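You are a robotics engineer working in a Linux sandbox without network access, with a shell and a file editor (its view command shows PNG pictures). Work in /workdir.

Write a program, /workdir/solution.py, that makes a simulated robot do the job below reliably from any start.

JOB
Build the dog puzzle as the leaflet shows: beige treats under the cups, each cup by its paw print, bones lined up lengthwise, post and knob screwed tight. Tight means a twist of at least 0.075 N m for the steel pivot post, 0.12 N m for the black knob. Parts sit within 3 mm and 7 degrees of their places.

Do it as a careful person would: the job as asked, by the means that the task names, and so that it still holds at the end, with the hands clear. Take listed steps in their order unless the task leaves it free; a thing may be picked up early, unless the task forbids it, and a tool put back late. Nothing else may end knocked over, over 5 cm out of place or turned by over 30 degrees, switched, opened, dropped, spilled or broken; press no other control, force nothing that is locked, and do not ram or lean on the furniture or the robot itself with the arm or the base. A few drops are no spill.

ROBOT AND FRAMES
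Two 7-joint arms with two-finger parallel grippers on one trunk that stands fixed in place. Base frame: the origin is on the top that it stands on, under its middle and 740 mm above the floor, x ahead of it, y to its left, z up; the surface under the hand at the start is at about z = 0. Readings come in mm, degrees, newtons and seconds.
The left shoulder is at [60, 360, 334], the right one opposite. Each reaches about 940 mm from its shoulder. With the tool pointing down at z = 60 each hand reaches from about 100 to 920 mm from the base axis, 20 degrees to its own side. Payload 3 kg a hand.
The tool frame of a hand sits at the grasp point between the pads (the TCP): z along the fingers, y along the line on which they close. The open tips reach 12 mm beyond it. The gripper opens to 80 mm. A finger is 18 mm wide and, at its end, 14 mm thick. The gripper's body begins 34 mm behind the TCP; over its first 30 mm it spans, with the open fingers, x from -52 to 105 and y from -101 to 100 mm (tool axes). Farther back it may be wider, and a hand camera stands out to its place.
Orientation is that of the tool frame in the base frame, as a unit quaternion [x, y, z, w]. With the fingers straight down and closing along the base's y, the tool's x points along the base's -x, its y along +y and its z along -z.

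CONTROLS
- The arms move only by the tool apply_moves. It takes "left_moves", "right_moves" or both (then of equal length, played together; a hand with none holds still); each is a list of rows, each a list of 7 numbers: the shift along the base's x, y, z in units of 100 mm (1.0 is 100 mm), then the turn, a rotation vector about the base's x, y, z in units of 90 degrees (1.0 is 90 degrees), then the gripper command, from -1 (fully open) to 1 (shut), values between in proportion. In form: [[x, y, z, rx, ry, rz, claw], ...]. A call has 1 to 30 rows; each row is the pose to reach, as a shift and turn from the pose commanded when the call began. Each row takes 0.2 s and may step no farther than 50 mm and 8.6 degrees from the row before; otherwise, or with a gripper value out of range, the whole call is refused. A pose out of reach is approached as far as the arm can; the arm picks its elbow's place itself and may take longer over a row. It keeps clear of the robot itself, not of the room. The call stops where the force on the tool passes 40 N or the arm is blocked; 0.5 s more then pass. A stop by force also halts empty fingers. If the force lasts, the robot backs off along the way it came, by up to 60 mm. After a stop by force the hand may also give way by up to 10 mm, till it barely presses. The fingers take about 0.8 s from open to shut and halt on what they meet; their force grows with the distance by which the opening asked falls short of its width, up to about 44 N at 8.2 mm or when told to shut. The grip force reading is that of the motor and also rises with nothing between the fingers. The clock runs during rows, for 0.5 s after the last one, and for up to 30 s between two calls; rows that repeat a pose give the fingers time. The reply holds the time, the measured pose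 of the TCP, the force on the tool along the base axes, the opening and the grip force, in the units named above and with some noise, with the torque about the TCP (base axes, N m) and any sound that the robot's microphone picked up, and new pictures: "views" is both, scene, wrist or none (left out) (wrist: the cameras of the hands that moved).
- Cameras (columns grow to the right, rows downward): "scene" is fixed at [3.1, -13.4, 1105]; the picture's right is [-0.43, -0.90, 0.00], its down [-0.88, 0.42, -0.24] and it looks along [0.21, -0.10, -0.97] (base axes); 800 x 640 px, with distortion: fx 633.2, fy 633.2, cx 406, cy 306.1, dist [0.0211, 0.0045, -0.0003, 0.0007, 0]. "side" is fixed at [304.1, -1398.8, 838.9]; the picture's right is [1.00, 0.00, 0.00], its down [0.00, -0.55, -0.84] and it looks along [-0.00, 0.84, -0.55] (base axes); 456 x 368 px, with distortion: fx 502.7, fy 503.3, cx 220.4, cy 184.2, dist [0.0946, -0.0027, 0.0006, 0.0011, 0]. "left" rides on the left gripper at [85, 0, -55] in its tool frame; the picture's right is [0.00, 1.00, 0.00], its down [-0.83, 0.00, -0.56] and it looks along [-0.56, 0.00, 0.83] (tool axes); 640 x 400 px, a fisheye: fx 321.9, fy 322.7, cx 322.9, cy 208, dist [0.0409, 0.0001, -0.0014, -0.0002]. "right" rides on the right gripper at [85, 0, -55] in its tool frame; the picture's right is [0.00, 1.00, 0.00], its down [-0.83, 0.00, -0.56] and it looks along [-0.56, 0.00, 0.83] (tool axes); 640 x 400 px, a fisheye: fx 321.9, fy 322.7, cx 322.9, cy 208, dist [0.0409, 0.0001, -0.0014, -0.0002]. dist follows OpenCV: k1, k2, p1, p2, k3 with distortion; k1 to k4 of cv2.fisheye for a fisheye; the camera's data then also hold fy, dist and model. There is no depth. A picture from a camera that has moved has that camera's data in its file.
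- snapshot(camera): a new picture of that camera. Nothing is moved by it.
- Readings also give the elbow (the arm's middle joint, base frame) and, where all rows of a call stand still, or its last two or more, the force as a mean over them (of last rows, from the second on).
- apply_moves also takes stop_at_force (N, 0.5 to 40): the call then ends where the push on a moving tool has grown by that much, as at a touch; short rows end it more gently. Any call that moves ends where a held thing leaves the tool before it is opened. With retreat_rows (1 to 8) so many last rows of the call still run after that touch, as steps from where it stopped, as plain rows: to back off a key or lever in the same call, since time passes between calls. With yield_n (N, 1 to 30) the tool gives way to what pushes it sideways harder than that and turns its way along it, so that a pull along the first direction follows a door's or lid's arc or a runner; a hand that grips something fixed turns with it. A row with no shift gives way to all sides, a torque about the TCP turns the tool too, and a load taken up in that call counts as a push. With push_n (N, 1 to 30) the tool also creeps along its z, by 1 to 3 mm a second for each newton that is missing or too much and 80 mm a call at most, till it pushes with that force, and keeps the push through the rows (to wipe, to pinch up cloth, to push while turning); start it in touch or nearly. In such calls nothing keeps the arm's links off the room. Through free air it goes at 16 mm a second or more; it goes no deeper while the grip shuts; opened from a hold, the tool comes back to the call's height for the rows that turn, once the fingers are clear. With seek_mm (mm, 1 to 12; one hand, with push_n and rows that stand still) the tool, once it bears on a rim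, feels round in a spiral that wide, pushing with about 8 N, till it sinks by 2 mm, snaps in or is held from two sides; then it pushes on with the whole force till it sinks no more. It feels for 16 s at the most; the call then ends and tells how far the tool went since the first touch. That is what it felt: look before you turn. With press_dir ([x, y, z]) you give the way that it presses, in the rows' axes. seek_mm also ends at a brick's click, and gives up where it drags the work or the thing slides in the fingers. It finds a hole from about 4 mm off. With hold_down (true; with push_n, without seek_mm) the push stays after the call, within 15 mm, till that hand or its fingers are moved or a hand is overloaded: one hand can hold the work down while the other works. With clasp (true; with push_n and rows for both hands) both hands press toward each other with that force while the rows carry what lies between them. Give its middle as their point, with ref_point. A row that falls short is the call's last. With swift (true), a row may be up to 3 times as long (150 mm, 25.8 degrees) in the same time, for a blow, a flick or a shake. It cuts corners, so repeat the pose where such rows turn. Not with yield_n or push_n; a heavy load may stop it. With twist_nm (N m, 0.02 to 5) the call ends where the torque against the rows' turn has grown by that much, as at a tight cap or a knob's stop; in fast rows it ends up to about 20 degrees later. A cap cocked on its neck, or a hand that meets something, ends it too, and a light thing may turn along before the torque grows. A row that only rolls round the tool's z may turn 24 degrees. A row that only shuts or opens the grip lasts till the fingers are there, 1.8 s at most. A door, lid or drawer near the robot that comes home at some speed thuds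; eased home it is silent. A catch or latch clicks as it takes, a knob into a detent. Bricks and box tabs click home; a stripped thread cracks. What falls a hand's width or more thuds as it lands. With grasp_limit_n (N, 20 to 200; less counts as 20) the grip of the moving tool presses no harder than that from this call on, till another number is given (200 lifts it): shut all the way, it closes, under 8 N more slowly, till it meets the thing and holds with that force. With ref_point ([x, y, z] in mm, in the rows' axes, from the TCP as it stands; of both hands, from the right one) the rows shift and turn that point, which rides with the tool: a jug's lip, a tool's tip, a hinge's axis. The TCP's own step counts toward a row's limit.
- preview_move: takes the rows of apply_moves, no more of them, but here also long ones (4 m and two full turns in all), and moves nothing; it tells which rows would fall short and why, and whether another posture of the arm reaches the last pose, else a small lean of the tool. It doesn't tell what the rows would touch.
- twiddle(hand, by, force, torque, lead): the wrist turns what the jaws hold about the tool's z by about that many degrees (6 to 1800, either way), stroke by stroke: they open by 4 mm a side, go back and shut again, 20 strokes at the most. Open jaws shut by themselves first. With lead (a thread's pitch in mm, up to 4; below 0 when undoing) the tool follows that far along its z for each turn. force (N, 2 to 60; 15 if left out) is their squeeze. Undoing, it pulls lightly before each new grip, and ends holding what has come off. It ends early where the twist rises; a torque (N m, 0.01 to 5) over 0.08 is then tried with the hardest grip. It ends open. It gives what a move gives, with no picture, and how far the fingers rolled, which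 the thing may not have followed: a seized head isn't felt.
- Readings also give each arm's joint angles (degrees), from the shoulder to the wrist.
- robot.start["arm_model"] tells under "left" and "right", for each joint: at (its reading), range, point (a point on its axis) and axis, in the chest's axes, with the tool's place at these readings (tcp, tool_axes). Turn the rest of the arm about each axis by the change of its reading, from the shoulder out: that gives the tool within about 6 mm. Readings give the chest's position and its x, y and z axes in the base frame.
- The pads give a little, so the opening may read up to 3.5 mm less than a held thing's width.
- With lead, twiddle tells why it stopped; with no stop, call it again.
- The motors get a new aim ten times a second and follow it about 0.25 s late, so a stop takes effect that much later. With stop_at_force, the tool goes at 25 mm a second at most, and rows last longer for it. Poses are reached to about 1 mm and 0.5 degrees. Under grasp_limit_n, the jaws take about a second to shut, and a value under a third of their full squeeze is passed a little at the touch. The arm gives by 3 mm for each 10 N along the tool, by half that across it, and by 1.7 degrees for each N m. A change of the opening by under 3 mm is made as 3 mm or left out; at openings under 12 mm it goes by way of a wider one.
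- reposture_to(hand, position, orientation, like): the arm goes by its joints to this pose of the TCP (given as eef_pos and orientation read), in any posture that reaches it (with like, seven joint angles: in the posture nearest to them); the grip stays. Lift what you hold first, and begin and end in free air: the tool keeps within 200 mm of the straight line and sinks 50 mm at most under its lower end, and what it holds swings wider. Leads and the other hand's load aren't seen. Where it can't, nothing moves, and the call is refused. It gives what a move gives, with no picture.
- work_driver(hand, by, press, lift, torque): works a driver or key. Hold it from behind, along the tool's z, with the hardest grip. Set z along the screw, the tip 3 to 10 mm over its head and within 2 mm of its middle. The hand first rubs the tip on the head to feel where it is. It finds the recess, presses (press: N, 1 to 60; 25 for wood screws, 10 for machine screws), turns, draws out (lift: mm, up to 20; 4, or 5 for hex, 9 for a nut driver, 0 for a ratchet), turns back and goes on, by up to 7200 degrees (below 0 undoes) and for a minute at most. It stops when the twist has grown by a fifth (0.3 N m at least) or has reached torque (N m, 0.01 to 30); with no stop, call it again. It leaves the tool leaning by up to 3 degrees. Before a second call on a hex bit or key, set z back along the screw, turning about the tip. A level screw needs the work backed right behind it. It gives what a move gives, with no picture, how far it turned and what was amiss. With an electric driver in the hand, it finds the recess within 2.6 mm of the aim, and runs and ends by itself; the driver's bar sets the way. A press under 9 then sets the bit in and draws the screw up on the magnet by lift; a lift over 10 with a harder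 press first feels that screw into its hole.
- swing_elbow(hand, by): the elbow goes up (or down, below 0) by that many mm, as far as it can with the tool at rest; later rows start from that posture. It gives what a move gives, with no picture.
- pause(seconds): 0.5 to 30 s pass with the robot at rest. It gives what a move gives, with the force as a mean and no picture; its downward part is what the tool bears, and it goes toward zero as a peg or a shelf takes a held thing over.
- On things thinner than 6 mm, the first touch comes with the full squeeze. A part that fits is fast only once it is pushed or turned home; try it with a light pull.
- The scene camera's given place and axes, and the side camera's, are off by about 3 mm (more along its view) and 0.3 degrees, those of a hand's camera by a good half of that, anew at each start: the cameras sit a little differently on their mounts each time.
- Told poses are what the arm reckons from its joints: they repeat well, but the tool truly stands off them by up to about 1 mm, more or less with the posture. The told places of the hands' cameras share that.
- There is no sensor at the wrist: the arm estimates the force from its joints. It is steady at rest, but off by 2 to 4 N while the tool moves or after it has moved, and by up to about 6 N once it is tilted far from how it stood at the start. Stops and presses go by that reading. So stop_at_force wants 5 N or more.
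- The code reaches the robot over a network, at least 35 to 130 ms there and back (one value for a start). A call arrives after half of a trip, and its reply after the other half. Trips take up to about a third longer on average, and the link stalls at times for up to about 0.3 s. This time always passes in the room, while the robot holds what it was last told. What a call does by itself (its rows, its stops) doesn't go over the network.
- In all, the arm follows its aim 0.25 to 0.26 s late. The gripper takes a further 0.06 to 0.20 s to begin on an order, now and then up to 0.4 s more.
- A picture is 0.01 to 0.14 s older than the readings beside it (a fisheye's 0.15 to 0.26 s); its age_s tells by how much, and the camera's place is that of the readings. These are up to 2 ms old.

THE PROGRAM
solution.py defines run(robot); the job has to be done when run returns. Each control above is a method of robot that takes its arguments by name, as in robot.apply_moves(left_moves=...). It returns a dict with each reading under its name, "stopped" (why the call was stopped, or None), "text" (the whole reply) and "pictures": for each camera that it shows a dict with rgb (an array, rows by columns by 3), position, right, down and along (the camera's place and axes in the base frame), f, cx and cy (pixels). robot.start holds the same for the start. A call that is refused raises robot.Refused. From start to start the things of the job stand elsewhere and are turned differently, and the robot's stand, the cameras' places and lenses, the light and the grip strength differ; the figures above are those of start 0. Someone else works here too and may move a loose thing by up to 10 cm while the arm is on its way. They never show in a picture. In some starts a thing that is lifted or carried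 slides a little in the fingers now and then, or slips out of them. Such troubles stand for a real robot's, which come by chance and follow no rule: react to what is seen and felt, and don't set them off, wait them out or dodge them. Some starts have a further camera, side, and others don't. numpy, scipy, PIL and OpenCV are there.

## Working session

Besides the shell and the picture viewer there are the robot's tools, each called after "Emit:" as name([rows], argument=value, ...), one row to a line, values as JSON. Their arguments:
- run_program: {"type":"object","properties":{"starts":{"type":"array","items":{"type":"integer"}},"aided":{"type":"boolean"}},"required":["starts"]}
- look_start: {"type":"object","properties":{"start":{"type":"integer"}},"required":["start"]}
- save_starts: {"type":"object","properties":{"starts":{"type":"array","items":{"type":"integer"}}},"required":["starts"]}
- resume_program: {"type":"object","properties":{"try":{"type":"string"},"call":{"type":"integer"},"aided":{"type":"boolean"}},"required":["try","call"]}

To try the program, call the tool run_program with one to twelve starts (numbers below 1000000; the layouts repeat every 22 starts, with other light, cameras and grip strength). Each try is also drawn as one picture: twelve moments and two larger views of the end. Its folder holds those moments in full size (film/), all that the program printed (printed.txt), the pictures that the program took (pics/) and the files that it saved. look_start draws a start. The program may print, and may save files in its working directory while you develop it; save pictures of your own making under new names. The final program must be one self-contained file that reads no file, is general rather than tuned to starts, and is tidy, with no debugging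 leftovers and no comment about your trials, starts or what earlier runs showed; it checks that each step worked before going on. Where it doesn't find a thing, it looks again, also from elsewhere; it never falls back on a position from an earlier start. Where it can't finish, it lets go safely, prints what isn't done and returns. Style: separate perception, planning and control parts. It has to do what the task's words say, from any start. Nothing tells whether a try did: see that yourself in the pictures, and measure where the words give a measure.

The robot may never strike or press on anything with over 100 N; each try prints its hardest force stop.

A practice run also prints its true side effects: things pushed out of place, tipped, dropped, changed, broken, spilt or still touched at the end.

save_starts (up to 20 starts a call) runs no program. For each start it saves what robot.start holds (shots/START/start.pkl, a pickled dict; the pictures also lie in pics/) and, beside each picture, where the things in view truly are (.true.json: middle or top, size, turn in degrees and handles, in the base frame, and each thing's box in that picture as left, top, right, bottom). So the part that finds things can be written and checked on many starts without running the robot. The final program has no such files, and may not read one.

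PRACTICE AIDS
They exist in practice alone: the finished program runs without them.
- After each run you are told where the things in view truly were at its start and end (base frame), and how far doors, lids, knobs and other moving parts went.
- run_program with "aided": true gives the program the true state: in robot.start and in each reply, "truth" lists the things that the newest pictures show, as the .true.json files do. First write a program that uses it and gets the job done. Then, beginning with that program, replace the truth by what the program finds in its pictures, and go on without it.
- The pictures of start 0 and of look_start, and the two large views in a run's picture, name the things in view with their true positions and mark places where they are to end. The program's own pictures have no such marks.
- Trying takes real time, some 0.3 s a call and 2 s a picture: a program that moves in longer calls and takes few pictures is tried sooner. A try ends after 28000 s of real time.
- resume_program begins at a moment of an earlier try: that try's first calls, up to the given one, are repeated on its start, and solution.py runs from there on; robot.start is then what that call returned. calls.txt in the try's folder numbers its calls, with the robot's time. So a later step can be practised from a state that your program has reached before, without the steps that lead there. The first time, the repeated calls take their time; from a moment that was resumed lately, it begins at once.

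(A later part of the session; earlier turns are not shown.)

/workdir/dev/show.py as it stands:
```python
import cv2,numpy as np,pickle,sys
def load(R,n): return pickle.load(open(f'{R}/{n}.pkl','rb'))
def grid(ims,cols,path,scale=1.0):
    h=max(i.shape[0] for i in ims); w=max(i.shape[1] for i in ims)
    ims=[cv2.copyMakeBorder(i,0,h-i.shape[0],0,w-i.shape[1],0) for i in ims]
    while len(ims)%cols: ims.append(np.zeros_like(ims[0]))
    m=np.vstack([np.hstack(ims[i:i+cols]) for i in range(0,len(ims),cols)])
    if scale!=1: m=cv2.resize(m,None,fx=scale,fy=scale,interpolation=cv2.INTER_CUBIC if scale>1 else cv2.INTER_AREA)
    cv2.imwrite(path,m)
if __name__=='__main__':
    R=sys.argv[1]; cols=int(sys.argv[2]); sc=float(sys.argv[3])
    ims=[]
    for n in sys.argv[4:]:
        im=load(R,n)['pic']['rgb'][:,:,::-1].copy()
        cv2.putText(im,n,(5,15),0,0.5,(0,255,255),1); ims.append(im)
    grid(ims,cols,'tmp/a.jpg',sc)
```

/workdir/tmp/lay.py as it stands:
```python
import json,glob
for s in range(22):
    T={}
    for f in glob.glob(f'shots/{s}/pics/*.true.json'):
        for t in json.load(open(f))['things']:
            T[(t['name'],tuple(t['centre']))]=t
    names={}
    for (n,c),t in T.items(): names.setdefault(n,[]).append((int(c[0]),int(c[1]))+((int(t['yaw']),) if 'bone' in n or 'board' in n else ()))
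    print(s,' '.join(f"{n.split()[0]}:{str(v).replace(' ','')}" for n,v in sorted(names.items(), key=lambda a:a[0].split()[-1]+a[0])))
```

Emit:
run_program(starts=[22,24,26,28,30,31,32,33,34,38,40,43], aided=true)

```text
start 22: the program ran to its end; ended at 17 s after 9 calls; force stops 0; side effects: none; picture: runs/009_start22/film.png
truly, at the start (base frame, mm): puzzle board middle [318.0, -225.0, 15.0], turned -89.0 degrees; beige dog treat middle [156.0, -66.0, 8.0], turned 114.0 degrees; red hiding cup middle [368.0, 162.0, 26.0], turned 21.0 degrees; beige dog treat middle [112.0, 7.0, 8.0], turned -60.0 degrees; blue hiding cup middle [220.0, 182.0, 26.0], turned -44.0 degrees; beige dog treat middle [353.0, -1.0, 8.0], turned -104.0 degrees; yellow hiding cup middle [507.0, -106.0, 26.0], turned 54.0 degrees; beige dog treat middle [346.0, 66.0, 8.0], turned -170.0 degrees; green hiding cup middle [637.0, 49.0, 26.0], turned -67.0 degrees; orange treat bone middle [112.0, -528.0, 11.0], turned 80.0 degrees; brown dog treat middle [240.0, -15.0, 8.0], turned 23.0 degrees; brown dog treat middle [261.0, 65.0, 8.0], turned -113.0 degrees; teal treat bone middle [301.0, -509.0, 11.0], turned -54.0 degrees; brown dog treat middle [522.0, -11.0, 8.0], turned -147.0 degrees; brown dog treat middle [572.0, -52.0, 8.0], turned -173.0 degrees; white cover bone middle [414.0, -480.0, 8.0], turned -90.0 degrees
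truly, at the end (base frame, mm): puzzle board middle [318.0, -225.0, 15.0], turned -89.0 degrees; beige dog treat middle [156.0, -66.0, 8.0], turned 114.0 degrees; red hiding cup middle [368.0, 162.0, 26.0], turned 21.0 degrees; beige dog treat middle [112.0, 7.0, 8.0], turned -60.0 degrees; blue hiding cup middle [220.0, 182.0, 26.0], turned -44.0 degrees; beige dog treat middle [353.0, -1.0, 8.0], turned -104.0 degrees; yellow hiding cup middle [507.0, -106.0, 26.0], turned 54.0 degrees; beige dog treat middle [346.0, 66.0, 8.0], turned -170.0 degrees; green hiding cup middle [637.0, 49.0, 26.0], turned -67.0 degrees; orange treat bone middle [112.0, -528.0, 11.0], turned 80.0 degrees; brown dog treat middle [240.0, -15.0, 8.0], turned 23.0 degrees; brown dog treat middle [261.0, 65.0, 8.0], turned -113.0 degrees; teal treat bone middle [301.0, -509.0, 11.0], turned -54.0 degrees; brown dog treat middle [522.0, -11.0, 8.0], turned -147.0 degrees; brown dog treat middle [572.0, -52.0, 8.0], turned -173.0 degrees; white cover bone middle [414.0, -480.0, 8.0], turned -90.0 degrees

start 24: the program ran to its end; ended at 17 s after 9 calls; force stops 0; side effects: none; picture: runs/009_start24/film.png
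truly, at the start (base frame, mm): puzzle board middle [279.0, -247.0, 15.0], turned 91.0 degrees; beige dog treat middle [111.0, -55.0, 8.0], turned -96.0 degrees; red hiding cup middle [360.0, 124.0, 26.0], turned -100.0 degrees; beige dog treat middle [244.0, 24.0, 8.0], turned -138.0 degrees; blue hiding cup middle [168.0, 211.0, 26.0], turned -144.0 degrees; beige dog treat middle [362.0, -37.0, 8.0], turned 51.0 degrees; yellow hiding cup middle [435.0, -133.0, 26.0], turned -155.0 degrees; beige dog treat middle [240.0, 87.0, 8.0], turned 164.0 degrees; green hiding cup middle [510.0, 154.0, 26.0], turned -95.0 degrees; orange treat bone middle [193.0, -550.0, 11.0], turned 144.0 degrees; brown dog treat middle [472.0, -49.0, 8.0], turned -97.0 degrees; brown dog treat middle [389.0, 56.0, 8.0], turned 118.0 degrees; teal treat bone middle [341.0, -534.0, 11.0], turned 91.0 degrees; brown dog treat middle [414.0, -24.0, 8.0], turned 94.0 degrees; brown dog treat middle [563.0, -15.0, 8.0], turned 42.0 degrees; white cover bone middle [429.0, -485.0, 8.0], turned -91.0 degrees
truly, at the end (base frame, mm): puzzle board middle [279.0, -247.0, 15.0], turned 91.0 degrees; beige dog treat middle [111.0, -55.0, 8.0], turned -96.0 degrees; red hiding cup middle [360.0, 124.0, 26.0], turned -100.0 degrees; beige dog treat middle [244.0, 24.0, 8.0], turned -138.0 degrees; blue hiding cup middle [168.0, 211.0, 26.0], turned -144.0 degrees; beige dog treat middle [362.0, -37.0, 8.0], turned 51.0 degrees; yellow hiding cup middle [435.0, -133.0, 26.0], turned -155.0 degrees; beige dog treat middle [240.0, 87.0, 8.0], turned 164.0 degrees; green hiding cup middle [510.0, 154.0, 26.0], turned -95.0 degrees; orange treat bone middle [193.0, -550.0, 11.0], turned 144.0 degrees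; brown dog treat middle [472.0, -49.0, 8.0], turned -97.0 degrees; brown dog treat middle [389.0, 56.0, 8.0], turned 118.0 degrees; teal treat bone middle [341.0, -534.0, 11.0], turned 91.0 degrees; brown dog treat middle [414.0, -24.0, 8.0], turned 94.0 degrees; brown dog treat middle [563.0, -15.0, 8.0], turned 42.0 degrees; white cover bone middle [429.0, -485.0, 8.0], turned -91.0 degrees

start 26: the program ran to its end; ended at 17 s after 9 calls; force stops 0; side effects: none; picture: runs/009_start26/film.png
truly, at the start (base frame, mm): puzzle board middle [257.0, 181.0, 15.0], turned 89.0 degrees; beige dog treat middle [188.0, 377.0, 8.0], turned 138.0 degrees; red hiding cup middle [318.0, 570.0, 26.0], turned -77.0 degrees; beige dog treat middle [149.0, 477.0, 8.0], turned -141.0 degrees; blue hiding cup middle [132.0, 587.0, 26.0], turned 16.0 degrees; beige dog treat middle [241.0, 419.0, 8.0], turned -47.0 degrees; yellow hiding cup middle [425.0, 359.0, 26.0], turned -111.0 degrees; beige dog treat middle [283.0, 481.0, 8.0], turned -108.0 degrees; green hiding cup middle [532.0, 568.0, 26.0], turned 165.0 degrees; orange treat bone middle [210.0, -105.0, 11.0], turned 80.0 degrees; brown dog treat middle [357.0, 391.0, 8.0], turned -80.0 degrees; brown dog treat middle [356.0, 439.0, 8.0], turned 144.0 degrees; teal treat bone middle [305.0, -137.0, 11.0], turned -98.0 degrees; brown dog treat middle [516.0, 343.0, 8.0], turned 75.0 degrees; brown dog treat middle [452.0, 542.0, 8.0], turned -93.0 degrees; white cover bone middle [434.0, -200.0, 8.0], turned -31.0 degrees
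truly, at the end (base frame, mm): puzzle board middle [257.0, 181.0, 15.0], turned 89.0 degrees; beige dog treat middle [188.0, 377.0, 8.0], turned 138.0 degrees; red hiding cup middle [318.0, 570.0, 26.0], turned -77.0 degrees; beige dog treat middle [149.0, 477.0, 8.0], turned -141.0 degrees; blue hiding cup middle [132.0, 587.0, 26.0], turned 16.0 degrees; beige dog treat middle [241.0, 419.0, 8.0], turned -47.0 degrees; yellow hiding cup middle [425.0, 359.0, 26.0], turned -111.0 degrees; beige dog treat middle [283.0, 481.0, 8.0], turned -108.0 degrees; green hiding cup middle [532.0, 568.0, 26.0], turned 165.0 degrees; orange treat bone middle [210.0, -105.0, 11.0], turned 80.0 degrees; brown dog treat middle [357.0, 391.0, 8.0], turned -80.0 degrees; brown dog treat middle [356.0, 439.0, 8.0], turned 144.0 degrees; teal treat bone middle [305.0, -137.0, 11.0], turned -98.0 degrees; brown dog treat middle [516.0, 343.0, 8.0], turned 75.0 degrees; brown dog treat middle [452.0, 542.0, 8.0], turned -93.0 degrees; white cover bone middle [434.0, -200.0, 8.0], turned -31.0 degrees

start 28: the program ran to its end; ended at 16 s after 9 calls; force stops 0; side effects: none; picture: runs/009_start28/film.png
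truly, at the start (base frame, mm): puzzle board middle [285.0, -228.0, 15.0], turned -80.0 degrees; beige dog treat middle [180.0, 17.0, 8.0], turned -89.0 degrees; red hiding cup middle [328.0, 164.0, 26.0], turned -161.0 degrees; beige dog treat middle [372.0, -23.0, 8.0], turned 85.0 degrees; blue hiding cup middle [184.0, 182.0, 26.0], turned -113.0 degrees; beige dog treat middle [383.0, 45.0, 8.0], turned -89.0 degrees; yellow hiding cup middle [441.0, -250.0, 26.0], turned -15.0 degrees; beige dog treat middle [256.0, 15.0, 8.0], turned -114.0 degrees; green hiding cup middle [413.0, 233.0, 26.0], turned 114.0 degrees; orange treat bone middle [111.0, -509.0, 11.0], turned -126.0 degrees; brown dog treat middle [436.0, -24.0, 8.0], turned -36.0 degrees; brown dog treat middle [342.0, 100.0, 8.0], turned -99.0 degrees; teal treat bone middle [286.0, -523.0, 11.0], turned -99.0 degrees; brown dog treat middle [487.0, -176.0, 8.0], turned 107.0 degrees; brown dog treat middle [477.0, 27.0, 8.0], turned 28.0 degrees; white cover bone middle [452.0, -482.0, 8.0], turned 24.0 degrees
truly, at the end (base frame, mm): puzzle board middle [285.0, -228.0, 15.0], turned -80.0 degrees; beige dog treat middle [180.0, 17.0, 8.0], turned -89.0 degrees; red hiding cup middle [328.0, 164.0, 26.0], turned -161.0 degrees; beige dog treat middle [372.0, -23.0, 8.0], turned 85.0 degrees; blue hiding cup middle [184.0, 182.0, 26.0], turned -113.0 degrees; beige dog treat middle [383.0, 45.0, 8.0], turned -89.0 degrees; yellow hiding cup middle [441.0, -250.0, 26.0], turned -15.0 degrees; beige dog treat middle [256.0, 15.0, 8.0], turned -114.0 degrees; green hiding cup middle [413.0, 233.0, 26.0], turned 114.0 degrees; orange treat bone middle [111.0, -509.0, 11.0], turned -126.0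 degrees; brown dog treat middle [436.0, -24.0, 8.0], turned -36.0 degrees; brown dog treat middle [342.0, 100.0, 8.0], turned -99.0 degrees; teal treat bone middle [286.0, -523.0, 11.0], turned -99.0 degrees; brown dog treat middle [487.0, -176.0, 8.0], turned 107.0 degrees; brown dog treat middle [477.0, 27.0, 8.0], turned 28.0 degrees; white cover bone middle [452.0, -482.0, 8.0], turned 24.0 degrees

start 30: the program ran to its end; ended at 16 s after 9 calls; force stops 0; side effects: none; picture: runs/009_start30/film.png
truly, at the start (base frame, mm): puzzle board middle [261.0, -222.0, 15.0], turned -87.0 degrees; beige dog treat middle [155.0, -20.0, 8.0], turned -15.0 degrees; red hiding cup middle [296.0, 145.0, 26.0], turned -104.0 degrees; beige dog treat middle [69.0, 73.0, 8.0], turned 148.0 degrees; blue hiding cup middle [81.0, 172.0, 26.0], turned -95.0 degrees; beige dog treat middle [283.0, 5.0, 8.0], turned 163.0 degrees; yellow hiding cup middle [427.0, -130.0, 26.0], turned 96.0 degrees; beige dog treat middle [322.0, 75.0, 8.0], turned -73.0 degrees; green hiding cup middle [603.0, 137.0, 26.0], turned -62.0 degrees; orange treat bone middle [191.0, -523.0, 11.0], turned -68.0 degrees; brown dog treat middle [338.0, 13.0, 8.0], turned -105.0 degrees; brown dog treat middle [361.0, 169.0, 8.0], turned 0.0 degrees; teal treat bone middle [315.0, -519.0, 11.0], turned -101.0 degrees; brown dog treat middle [584.0, -35.0, 8.0], turned 115.0 degrees; brown dog treat middle [458.0, 82.0, 8.0], turned -113.0 degrees; white cover bone middle [473.0, -504.0, 8.0], turned -67.0 degrees
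truly, at the end (base frame, mm): puzzle board middle [261.0, -222.0, 15.0], turned -87.0 degrees; beige dog treat middle [155.0, -20.0, 8.0], turned -15.0 degrees; red hiding cup middle [296.0, 145.0, 26.0], turned -104.0 degrees; beige dog treat middle [69.0, 73.0, 8.0], turned 148.0 degrees; blue hiding cup middle [81.0, 172.0, 26.0], turned -95.0 degrees; beige dog treat middle [283.0, 5.0, 8.0], turned 163.0 degrees; yellow hiding cup middle [427.0, -130.0, 26.0], turned 96.0 degrees; beige dog treat middle [322.0, 75.0, 8.0], turned -73.0 degrees; green hiding cup middle [603.0, 137.0, 26.0], turned -62.0 degrees; orange treat bone middle [191.0, -523.0, 11.0], turned -68.0 degrees; brown dog treat middle [338.0, 13.0, 8.0], turned -105.0 degrees; brown dog treat middle [361.0, 169.0, 8.0], turned 0.0 degrees; teal treat bone middle [315.0, -519.0, 11.0], turned -101.0 degrees; brown dog treat middle [584.0, -35.0, 8.0], turned 115.0 degrees; brown dog treat middle [458.0, 82.0, 8.0], turned -113.0 degrees; white cover bone middle [473.0, -504.0, 8.0], turned -67.0 degrees

start 31: the program ran to its end; ended at 17 s after 9 calls; force stops 0; side effects: none; picture: runs/009_start31/film.png
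truly, at the start (base frame, mm): puzzle board middle [284.0, 186.0, 15.0], turned 96.0 degrees; beige dog treat middle [165.0, 387.0, 8.0], turned -107.0 degrees; red hiding cup middle [351.0, 670.0, 26.0], turned 18.0 degrees; beige dog treat middle [314.0, 522.0, 8.0], turned 87.0 degrees; blue hiding cup middle [211.0, 555.0, 26.0], turned -111.0 degrees; beige dog treat middle [272.0, 395.0, 8.0], turned 32.0 degrees; yellow hiding cup middle [463.0, 346.0, 26.0], turned 100.0 degrees; beige dog treat middle [239.0, 448.0, 8.0], turned -70.0 degrees; green hiding cup middle [595.0, 529.0, 26.0], turned -156.0 degrees; orange treat bone middle [122.0, -106.0, 11.0], turned -98.0 degrees; brown dog treat middle [381.0, 392.0, 8.0], turned -105.0 degrees; brown dog treat middle [438.0, 451.0, 8.0], turned 166.0 degrees; teal treat bone middle [322.0, -114.0, 11.0], turned -111.0 degrees; brown dog treat middle [501.0, 463.0, 8.0], turned -94.0 degrees; brown dog treat middle [324.0, 441.0, 8.0], turned 28.0 degrees; white cover bone middle [431.0, -178.0, 8.0], turned -79.0 degrees
truly, at the end (base frame, mm): puzzle board middle [284.0, 186.0, 15.0], turned 96.0 degrees; beige dog treat middle [165.0, 387.0, 8.0], turned -107.0 degrees; red hiding cup middle [351.0, 670.0, 26.0], turned 18.0 degrees; beige dog treat middle [314.0, 522.0, 8.0], turned 87.0 degrees; blue hiding cup middle [211.0, 555.0, 26.0], turned -111.0 degrees; beige dog treat middle [272.0, 395.0, 8.0], turned 32.0 degrees; yellow hiding cup middle [463.0, 346.0, 26.0], turned 100.0 degrees; beige dog treat middle [239.0, 448.0, 8.0], turned -70.0 degrees; green hiding cup middle [595.0, 529.0, 26.0], turned -156.0 degrees; orange treat bone middle [122.0, -106.0, 11.0], turned -98.0 degrees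; brown dog treat middle [381.0, 392.0, 8.0], turned -105.0 degrees; brown dog treat middle [438.0, 451.0, 8.0], turned 166.0 degrees; teal treat bone middle [322.0, -114.0, 11.0], turned -111.0 degrees; brown dog treat middle [501.0, 463.0, 8.0], turned -94.0 degrees; brown dog treat middle [324.0, 441.0, 8.0], turned 28.0 degrees; white cover bone middle [431.0, -178.0, 8.0], turned -79.0 degrees

start 32: the program ran to its end; ended at 15 s after 9 calls; force stops 0; side effects: none; picture: runs/009_start32/film.png
truly, at the start (base frame, mm): puzzle board middle [305.0, -10.0, 15.0], turned -90.0 degrees; beige dog treat middle [201.0, 206.0, 8.0], turned -42.0 degrees; red hiding cup middle [332.0, 444.0, 26.0], turned -38.0 degrees; beige dog treat middle [215.0, 321.0, 8.0], turned 99.0 degrees; blue hiding cup middle [88.0, 210.0, 26.0], turned 8.0 degrees; beige dog treat middle [325.0, 244.0, 8.0], turned -16.0 degrees; yellow hiding cup middle [588.0, 141.0, 26.0], turned -73.0 degrees; beige dog treat middle [302.0, 360.0, 8.0], turned -121.0 degrees; green hiding cup middle [402.0, 318.0, 26.0], turned -161.0 degrees; orange treat bone middle [192.0, -226.0, 11.0], turned -175.0 degrees; brown dog treat middle [403.0, 208.0, 8.0], turned 80.0 degrees; brown dog treat middle [330.0, 292.0, 8.0], turned 160.0 degrees; teal treat bone middle [281.0, -347.0, 11.0], turned 166.0 degrees; brown dog treat middle [501.0, 189.0, 8.0], turned 121.0 degrees; brown dog treat middle [576.0, 216.0, 8.0], turned 162.0 degrees; white cover bone middle [440.0, -314.0, 8.0], turned -106.0 degrees
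truly, at the end (base frame, mm): puzzle board middle [305.0, -10.0, 15.0], turned -90.0 degrees; beige dog treat middle [201.0, 206.0, 8.0], turned -42.0 degrees; red hiding cup middle [332.0, 444.0, 26.0], turned -38.0 degrees; beige dog treat middle [215.0, 321.0, 8.0], turned 99.0 degrees; blue hiding cup middle [88.0, 210.0, 26.0], turned 8.0 degrees; beige dog treat middle [325.0, 244.0, 8.0], turned -16.0 degrees; yellow hiding cup middle [588.0, 141.0, 26.0], turned -73.0 degrees; beige dog treat middle [302.0, 360.0, 8.0], turned -121.0 degrees; green hiding cup middle [402.0, 318.0, 26.0], turned -161.0 degrees; orange treat bone middle [192.0, -226.0, 11.0], turned -175.0 degrees; brown dog treat middle [403.0, 208.0, 8.0], turned 80.0 degrees; brown dog treat middle [330.0, 292.0, 8.0], turned 160.0 degrees; teal treat bone middle [281.0, -347.0, 11.0], turned 166.0 degrees; brown dog treat middle [501.0, 189.0, 8.0], turned 121.0 degrees; brown dog treat middle [576.0, 216.0, 8.0], turned 162.0 degrees; white cover bone middle [440.0, -314.0, 8.0], turned -106.0 degrees

start 33: the program ran to its end; ended at 17 s after 9 calls; force stops 0; side effects: none; picture: runs/009_start33/film.png
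truly, at the start (base frame, mm): puzzle board middle [298.0, -208.0, 15.0], turned -91.0 degrees; beige dog treat middle [131.0, -45.0, 8.0], turned 70.0 degrees; red hiding cup middle [331.0, 187.0, 26.0], turned 28.0 degrees; beige dog treat middle [43.0, 71.0, 8.0], turned 13.0 degrees; blue hiding cup middle [222.0, 123.0, 26.0], turned 39.0 degrees; beige dog treat middle [169.0, 9.0, 8.0], turned -104.0 degrees; yellow hiding cup middle [438.0, -132.0, 26.0], turned -46.0 degrees; beige dog treat middle [222.0, 7.0, 8.0], turned -148.0 degrees; green hiding cup middle [519.0, 124.0, 26.0], turned -27.0 degrees; orange treat bone middle [189.0, -471.0, 11.0], turned 33.0 degrees; brown dog treat middle [432.0, -61.0, 8.0], turned -31.0 degrees; brown dog treat middle [475.0, 38.0, 8.0], turned 127.0 degrees; teal treat bone middle [314.0, -533.0, 11.0], turned -95.0 degrees; brown dog treat middle [327.0, 52.0, 8.0], turned -77.0 degrees; brown dog treat middle [366.0, 108.0, 8.0], turned -92.0 degrees; white cover bone middle [441.0, -531.0, 8.0], turned -77.0 degrees
truly, at the end (base frame, mm): puzzle board middle [298.0, -208.0, 15.0], turned -91.0 degrees; beige dog treat middle [131.0, -45.0, 8.0], turned 70.0 degrees; red hiding cup middle [331.0, 187.0, 26.0], turned 28.0 degrees; beige dog treat middle [43.0, 71.0, 8.0], turned 13.0 degrees; blue hiding cup middle [222.0, 123.0, 26.0], turned 39.0 degrees; beige dog treat middle [169.0, 9.0, 8.0], turned -104.0 degrees; yellow hiding cup middle [438.0, -132.0, 26.0], turned -46.0 degrees; beige dog treat middle [222.0, 7.0, 8.0], turned -148.0 degrees; green hiding cup middle [519.0, 124.0, 26.0], turned -27.0 degrees; orange treat bone middle [189.0, -471.0, 11.0], turned 33.0 degrees; brown dog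 treat middle [432.0, -61.0, 8.0], turned -31.0 degrees; brown dog treat middle [475.0, 38.0, 8.0], turned 127.0 degrees; teal treat bone middle [314.0, -533.0, 11.0], turned -95.0 degrees; brown dog treat middle [327.0, 52.0, 8.0], turned -77.0 degrees; brown dog treat middle [366.0, 108.0, 8.0], turned -92.0 degrees; white cover bone middle [441.0, -531.0, 8.0], turned -77.0 degrees

start 34: the program ran to its end; ended at 17 s after 9 calls; force stops 0; side effects: none; picture: runs/009_start34/film.png
truly, at the start (base frame, mm): puzzle board middle [305.0, 190.0, 15.0], turned -90.0 degrees; beige dog treat middle [177.0, 327.0, 8.0], turned -55.0 degrees; red hiding cup middle [348.0, 604.0, 26.0], turned 112.0 degrees; beige dog treat middle [195.0, 508.0, 8.0], turned -141.0 degrees; blue hiding cup middle [231.0, 593.0, 26.0], turned 146.0 degrees; beige dog treat middle [283.0, 460.0, 8.0], turned -82.0 degrees; yellow hiding cup middle [472.0, 282.0, 26.0], turned -12.0 degrees; beige dog treat middle [224.0, 425.0, 8.0], turned -110.0 degrees; green hiding cup middle [473.0, 597.0, 26.0], turned -95.0 degrees; orange treat bone middle [157.0, -70.0, 11.0], turned -21.0 degrees; brown dog treat middle [416.0, 398.0, 8.0], turned 157.0 degrees; brown dog treat middle [344.0, 521.0, 8.0], turned 135.0 degrees; teal treat bone middle [288.0, -92.0, 11.0], turned -90.0 degrees; brown dog treat middle [581.0, 287.0, 8.0], turned 101.0 degrees; brown dog treat middle [473.0, 397.0, 8.0], turned -77.0 degrees; white cover bone middle [455.0, -165.0, 8.0], turned 81.0 degrees
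truly, at the end (base frame, mm): puzzle board middle [305.0, 190.0, 15.0], turned -90.0 degrees; beige dog treat middle [177.0, 327.0, 8.0], turned -55.0 degrees; red hiding cup middle [348.0, 604.0, 26.0], turned 112.0 degrees; beige dog treat middle [195.0, 508.0, 8.0], turned -141.0 degrees; blue hiding cup middle [231.0, 593.0, 26.0], turned 146.0 degrees; beige dog treat middle [283.0, 460.0, 8.0], turned -82.0 degrees; yellow hiding cup middle [472.0, 282.0, 26.0], turned -12.0 degrees; beige dog treat middle [224.0, 425.0, 8.0], turned -110.0 degrees; green hiding cup middle [473.0, 597.0, 26.0], turned -95.0 degrees; orange treat bone middle [157.0, -70.0, 11.0], turned -21.0 degrees; brown dog treat middle [416.0, 398.0, 8.0], turned 157.0 degrees; brown dog treat middle [344.0, 521.0, 8.0], turned 135.0 degrees; teal treat bone middle [288.0, -92.0, 11.0], turned -90.0 degrees; brown dog treat middle [581.0, 287.0, 8.0], turned 101.0 degrees; brown dog treat middle [473.0, 397.0, 8.0], turned -77.0 degrees; white cover bone middle [455.0, -165.0, 8.0], turned 81.0 degrees

start 38: the program ran to its end; ended at 17 s after 9 calls; force stops 0; side effects: none; picture: runs/009_start38/film.png
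truly, at the start (base frame, mm): puzzle board middle [264.0, -210.0, 15.0], turned 73.0 degrees; beige dog treat middle [173.0, 53.0, 8.0], turned 105.0 degrees; red hiding cup middle [294.0, 252.0, 26.0], turned 28.0 degrees; beige dog treat middle [140.0, 101.0, 8.0], turned 69.0 degrees; blue hiding cup middle [87.0, 175.0, 26.0], turned 76.0 degrees; beige dog treat middle [231.0, 4.0, 8.0], turned 82.0 degrees; yellow hiding cup middle [454.0, -152.0, 26.0], turned 105.0 degrees; beige dog treat middle [250.0, 94.0, 8.0], turned -45.0 degrees; green hiding cup middle [416.0, 285.0, 26.0], turned 81.0 degrees; orange treat bone middle [122.0, -500.0, 11.0], turned -118.0 degrees; brown dog treat middle [321.0, 15.0, 8.0], turned -96.0 degrees; brown dog treat middle [344.0, 81.0, 8.0], turned -111.0 degrees; teal treat bone middle [281.0, -491.0, 11.0], turned -100.0 degrees; brown dog treat middle [473.0, 30.0, 8.0], turned -113.0 degrees; brown dog treat middle [462.0, 110.0, 8.0], turned 137.0 degrees; white cover bone middle [386.0, -560.0, 8.0], turned -88.0 degrees
truly, at the end (base frame, mm): puzzle board middle [264.0, -210.0, 15.0], turned 73.0 degrees; beige dog treat middle [173.0, 53.0, 8.0], turned 105.0 degrees; red hiding cup middle [294.0, 252.0, 26.0], turned 28.0 degrees; beige dog treat middle [140.0, 101.0, 8.0], turned 69.0 degrees; blue hiding cup middle [87.0, 175.0, 26.0], turned 76.0 degrees; beige dog treat middle [231.0, 4.0, 8.0], turned 82.0 degrees; yellow hiding cup middle [454.0, -152.0, 26.0], turned 105.0 degrees; beige dog treat middle [250.0, 94.0, 8.0], turned -45.0 degrees; green hiding cup middle [416.0, 285.0, 26.0], turned 81.0 degrees; orange treat bone middle [122.0, -500.0, 11.0], turned -118.0 degrees; brown dog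 treat middle [321.0, 15.0, 8.0], turned -96.0 degrees; brown dog treat middle [344.0, 81.0, 8.0], turned -111.0 degrees; teal treat bone middle [281.0, -491.0, 11.0], turned -100.0 degrees; brown dog treat middle [473.0, 30.0, 8.0], turned -113.0 degrees; brown dog treat middle [462.0, 110.0, 8.0], turned 137.0 degrees; white cover bone middle [386.0, -560.0, 8.0], turned -88.0 degrees

start 40: the program ran to its end; ended at 16 s after 9 calls; force stops 0; side effects: none; picture: runs/009_start40/film.png
truly, at the start (base frame, mm): puzzle board middle [277.0, 81.0, 15.0], turned -78.0 degrees; beige dog treat middle [121.0, 184.0, 8.0], turned 136.0 degrees; red hiding cup middle [379.0, 490.0, 26.0], turned -176.0 degrees; beige dog treat middle [200.0, 409.0, 8.0], turned 171.0 degrees; blue hiding cup middle [252.0, 493.0, 26.0], turned -157.0 degrees; beige dog treat middle [290.0, 333.0, 8.0], turned -123.0 degrees; yellow hiding cup middle [513.0, 251.0, 26.0], turned -83.0 degrees; beige dog treat middle [352.0, 302.0, 8.0], turned -102.0 degrees; green hiding cup middle [547.0, 462.0, 26.0], turned 83.0 degrees; orange treat bone middle [178.0, -170.0, 11.0], turned -25.0 degrees; brown dog treat middle [401.0, 290.0, 8.0], turned 164.0 degrees; brown dog treat middle [242.0, 362.0, 8.0], turned -78.0 degrees; teal treat bone middle [344.0, -198.0, 11.0], turned -87.0 degrees; brown dog treat middle [406.0, 420.0, 8.0], turned -30.0 degrees; brown dog treat middle [312.0, 385.0, 8.0], turned -96.0 degrees; white cover bone middle [424.0, -190.0, 8.0], turned -94.0 degrees
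truly, at the end (base frame, mm): puzzle board middle [277.0, 81.0, 15.0], turned -78.0 degrees; beige dog treat middle [121.0, 184.0, 8.0], turned 136.0 degrees; red hiding cup middle [379.0, 490.0, 26.0], turned -176.0 degrees; beige dog treat middle [200.0, 409.0, 8.0], turned 171.0 degrees; blue hiding cup middle [252.0, 493.0, 26.0], turned -157.0 degrees; beige dog treat middle [290.0, 333.0, 8.0], turned -123.0 degrees; yellow hiding cup middle [513.0, 251.0, 26.0], turned -83.0 degrees; beige dog treat middle [352.0, 302.0, 8.0], turned -102.0 degrees; green hiding cup middle [547.0, 462.0, 26.0], turned 83.0 degrees; orange treat bone middle [178.0, -170.0, 11.0], turned -25.0 degrees; brown dog treat middle [401.0, 290.0, 8.0], turned 164.0 degrees; brown dog treat middle [242.0, 362.0, 8.0], turned -78.0 degrees; teal treat bone middle [344.0, -198.0, 11.0], turned -87.0 degrees; brown dog treat middle [406.0, 420.0, 8.0], turned -30.0 degrees; brown dog treat middle [312.0, 385.0, 8.0], turned -96.0 degrees; white cover bone middle [424.0, -190.0, 8.0], turned -94.0 degrees

start 43: the program ran to its end; ended at 16 s after 9 calls; force stops 0; side effects: none; picture: runs/009_start43/film.png
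truly, at the start (base frame, mm): puzzle board middle [303.0, -211.0, 15.0], turned -100.0 degrees; beige dog treat middle [121.0, -50.0, 8.0], turned -70.0 degrees; red hiding cup middle [362.0, 225.0, 26.0], turned 112.0 degrees; beige dog treat middle [243.0, 52.0, 8.0], turned -114.0 degrees; blue hiding cup middle [278.0, 200.0, 26.0], turned 109.0 degrees; beige dog treat middle [370.0, -6.0, 8.0], turned -98.0 degrees; yellow hiding cup middle [568.0, -120.0, 26.0], turned -97.0 degrees; beige dog treat middle [222.0, 98.0, 8.0], turned -82.0 degrees; green hiding cup middle [554.0, 146.0, 26.0], turned -76.0 degrees; orange treat bone middle [132.0, -530.0, 11.0], turned 5.0 degrees; brown dog treat middle [439.0, 15.0, 8.0], turned -114.0 degrees; brown dog treat middle [315.0, 121.0, 8.0], turned 168.0 degrees; teal treat bone middle [276.0, -510.0, 11.0], turned -108.0 degrees; brown dog treat middle [567.0, 30.0, 8.0], turned -27.0 degrees; brown dog treat middle [424.0, 104.0, 8.0], turned 52.0 degrees; white cover bone middle [447.0, -526.0, 8.0], turned -1.0 degrees
truly, at the end (base frame, mm): puzzle board middle [303.0, -211.0, 15.0], turned -100.0 degrees; beige dog treat middle [121.0, -50.0, 8.0], turned -70.0 degrees; red hiding cup middle [362.0, 225.0, 26.0], turned 112.0 degrees; beige dog treat middle [243.0, 52.0, 8.0], turned -114.0 degrees; blue hiding cup middle [278.0, 200.0, 26.0], turned 109.0 degrees; beige dog treat middle [370.0, -6.0, 8.0], turned -98.0 degrees; yellow hiding cup middle [568.0, -120.0, 26.0], turned -97.0 degrees; beige dog treat middle [222.0, 98.0, 8.0], turned -82.0 degrees; green hiding cup middle [554.0, 146.0, 26.0], turned -76.0 degrees; orange treat bone middle [132.0, -530.0, 11.0], turned 5.0 degrees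; brown dog treat middle [439.0, 15.0, 8.0], turned -114.0 degrees; brown dog treat middle [315.0, 121.0, 8.0], turned 168.0 degrees; teal treat bone middle [276.0, -510.0, 11.0], turned -108.0 degrees; brown dog treat middle [567.0, 30.0, 8.0], turned -27.0 degrees; brown dog treat middle [424.0, 104.0, 8.0], turned 52.0 degrees; white cover bone middle [447.0, -526.0, 8.0], turned -1.0 degrees
```

```bash
cd /workdir
python3 - <<'E'
import sys; sys.path.insert(0,'dev')
from show import *
ims=[]
for s,v in [(22,'Al'),(22,'Ar'),(24,'Al'),(26,'Al'),(28,'Ar'),(30,'Al'),(31,'Al'),(32,'Ar'),(33,'Cl'),(34,'Bl'),(38,'Br'),(43,'D')]:
    im=load(f'runs/009_start{s}',v)['pic']['rgb'][:,:,::-1].copy(); cv2.putText(im,f'{s}{v}',(5,15),0,.5,(0,255,255)); ims.append(im)
grid(ims,3,'tmp/a.jpg')
E
```

```text
(no output)
```

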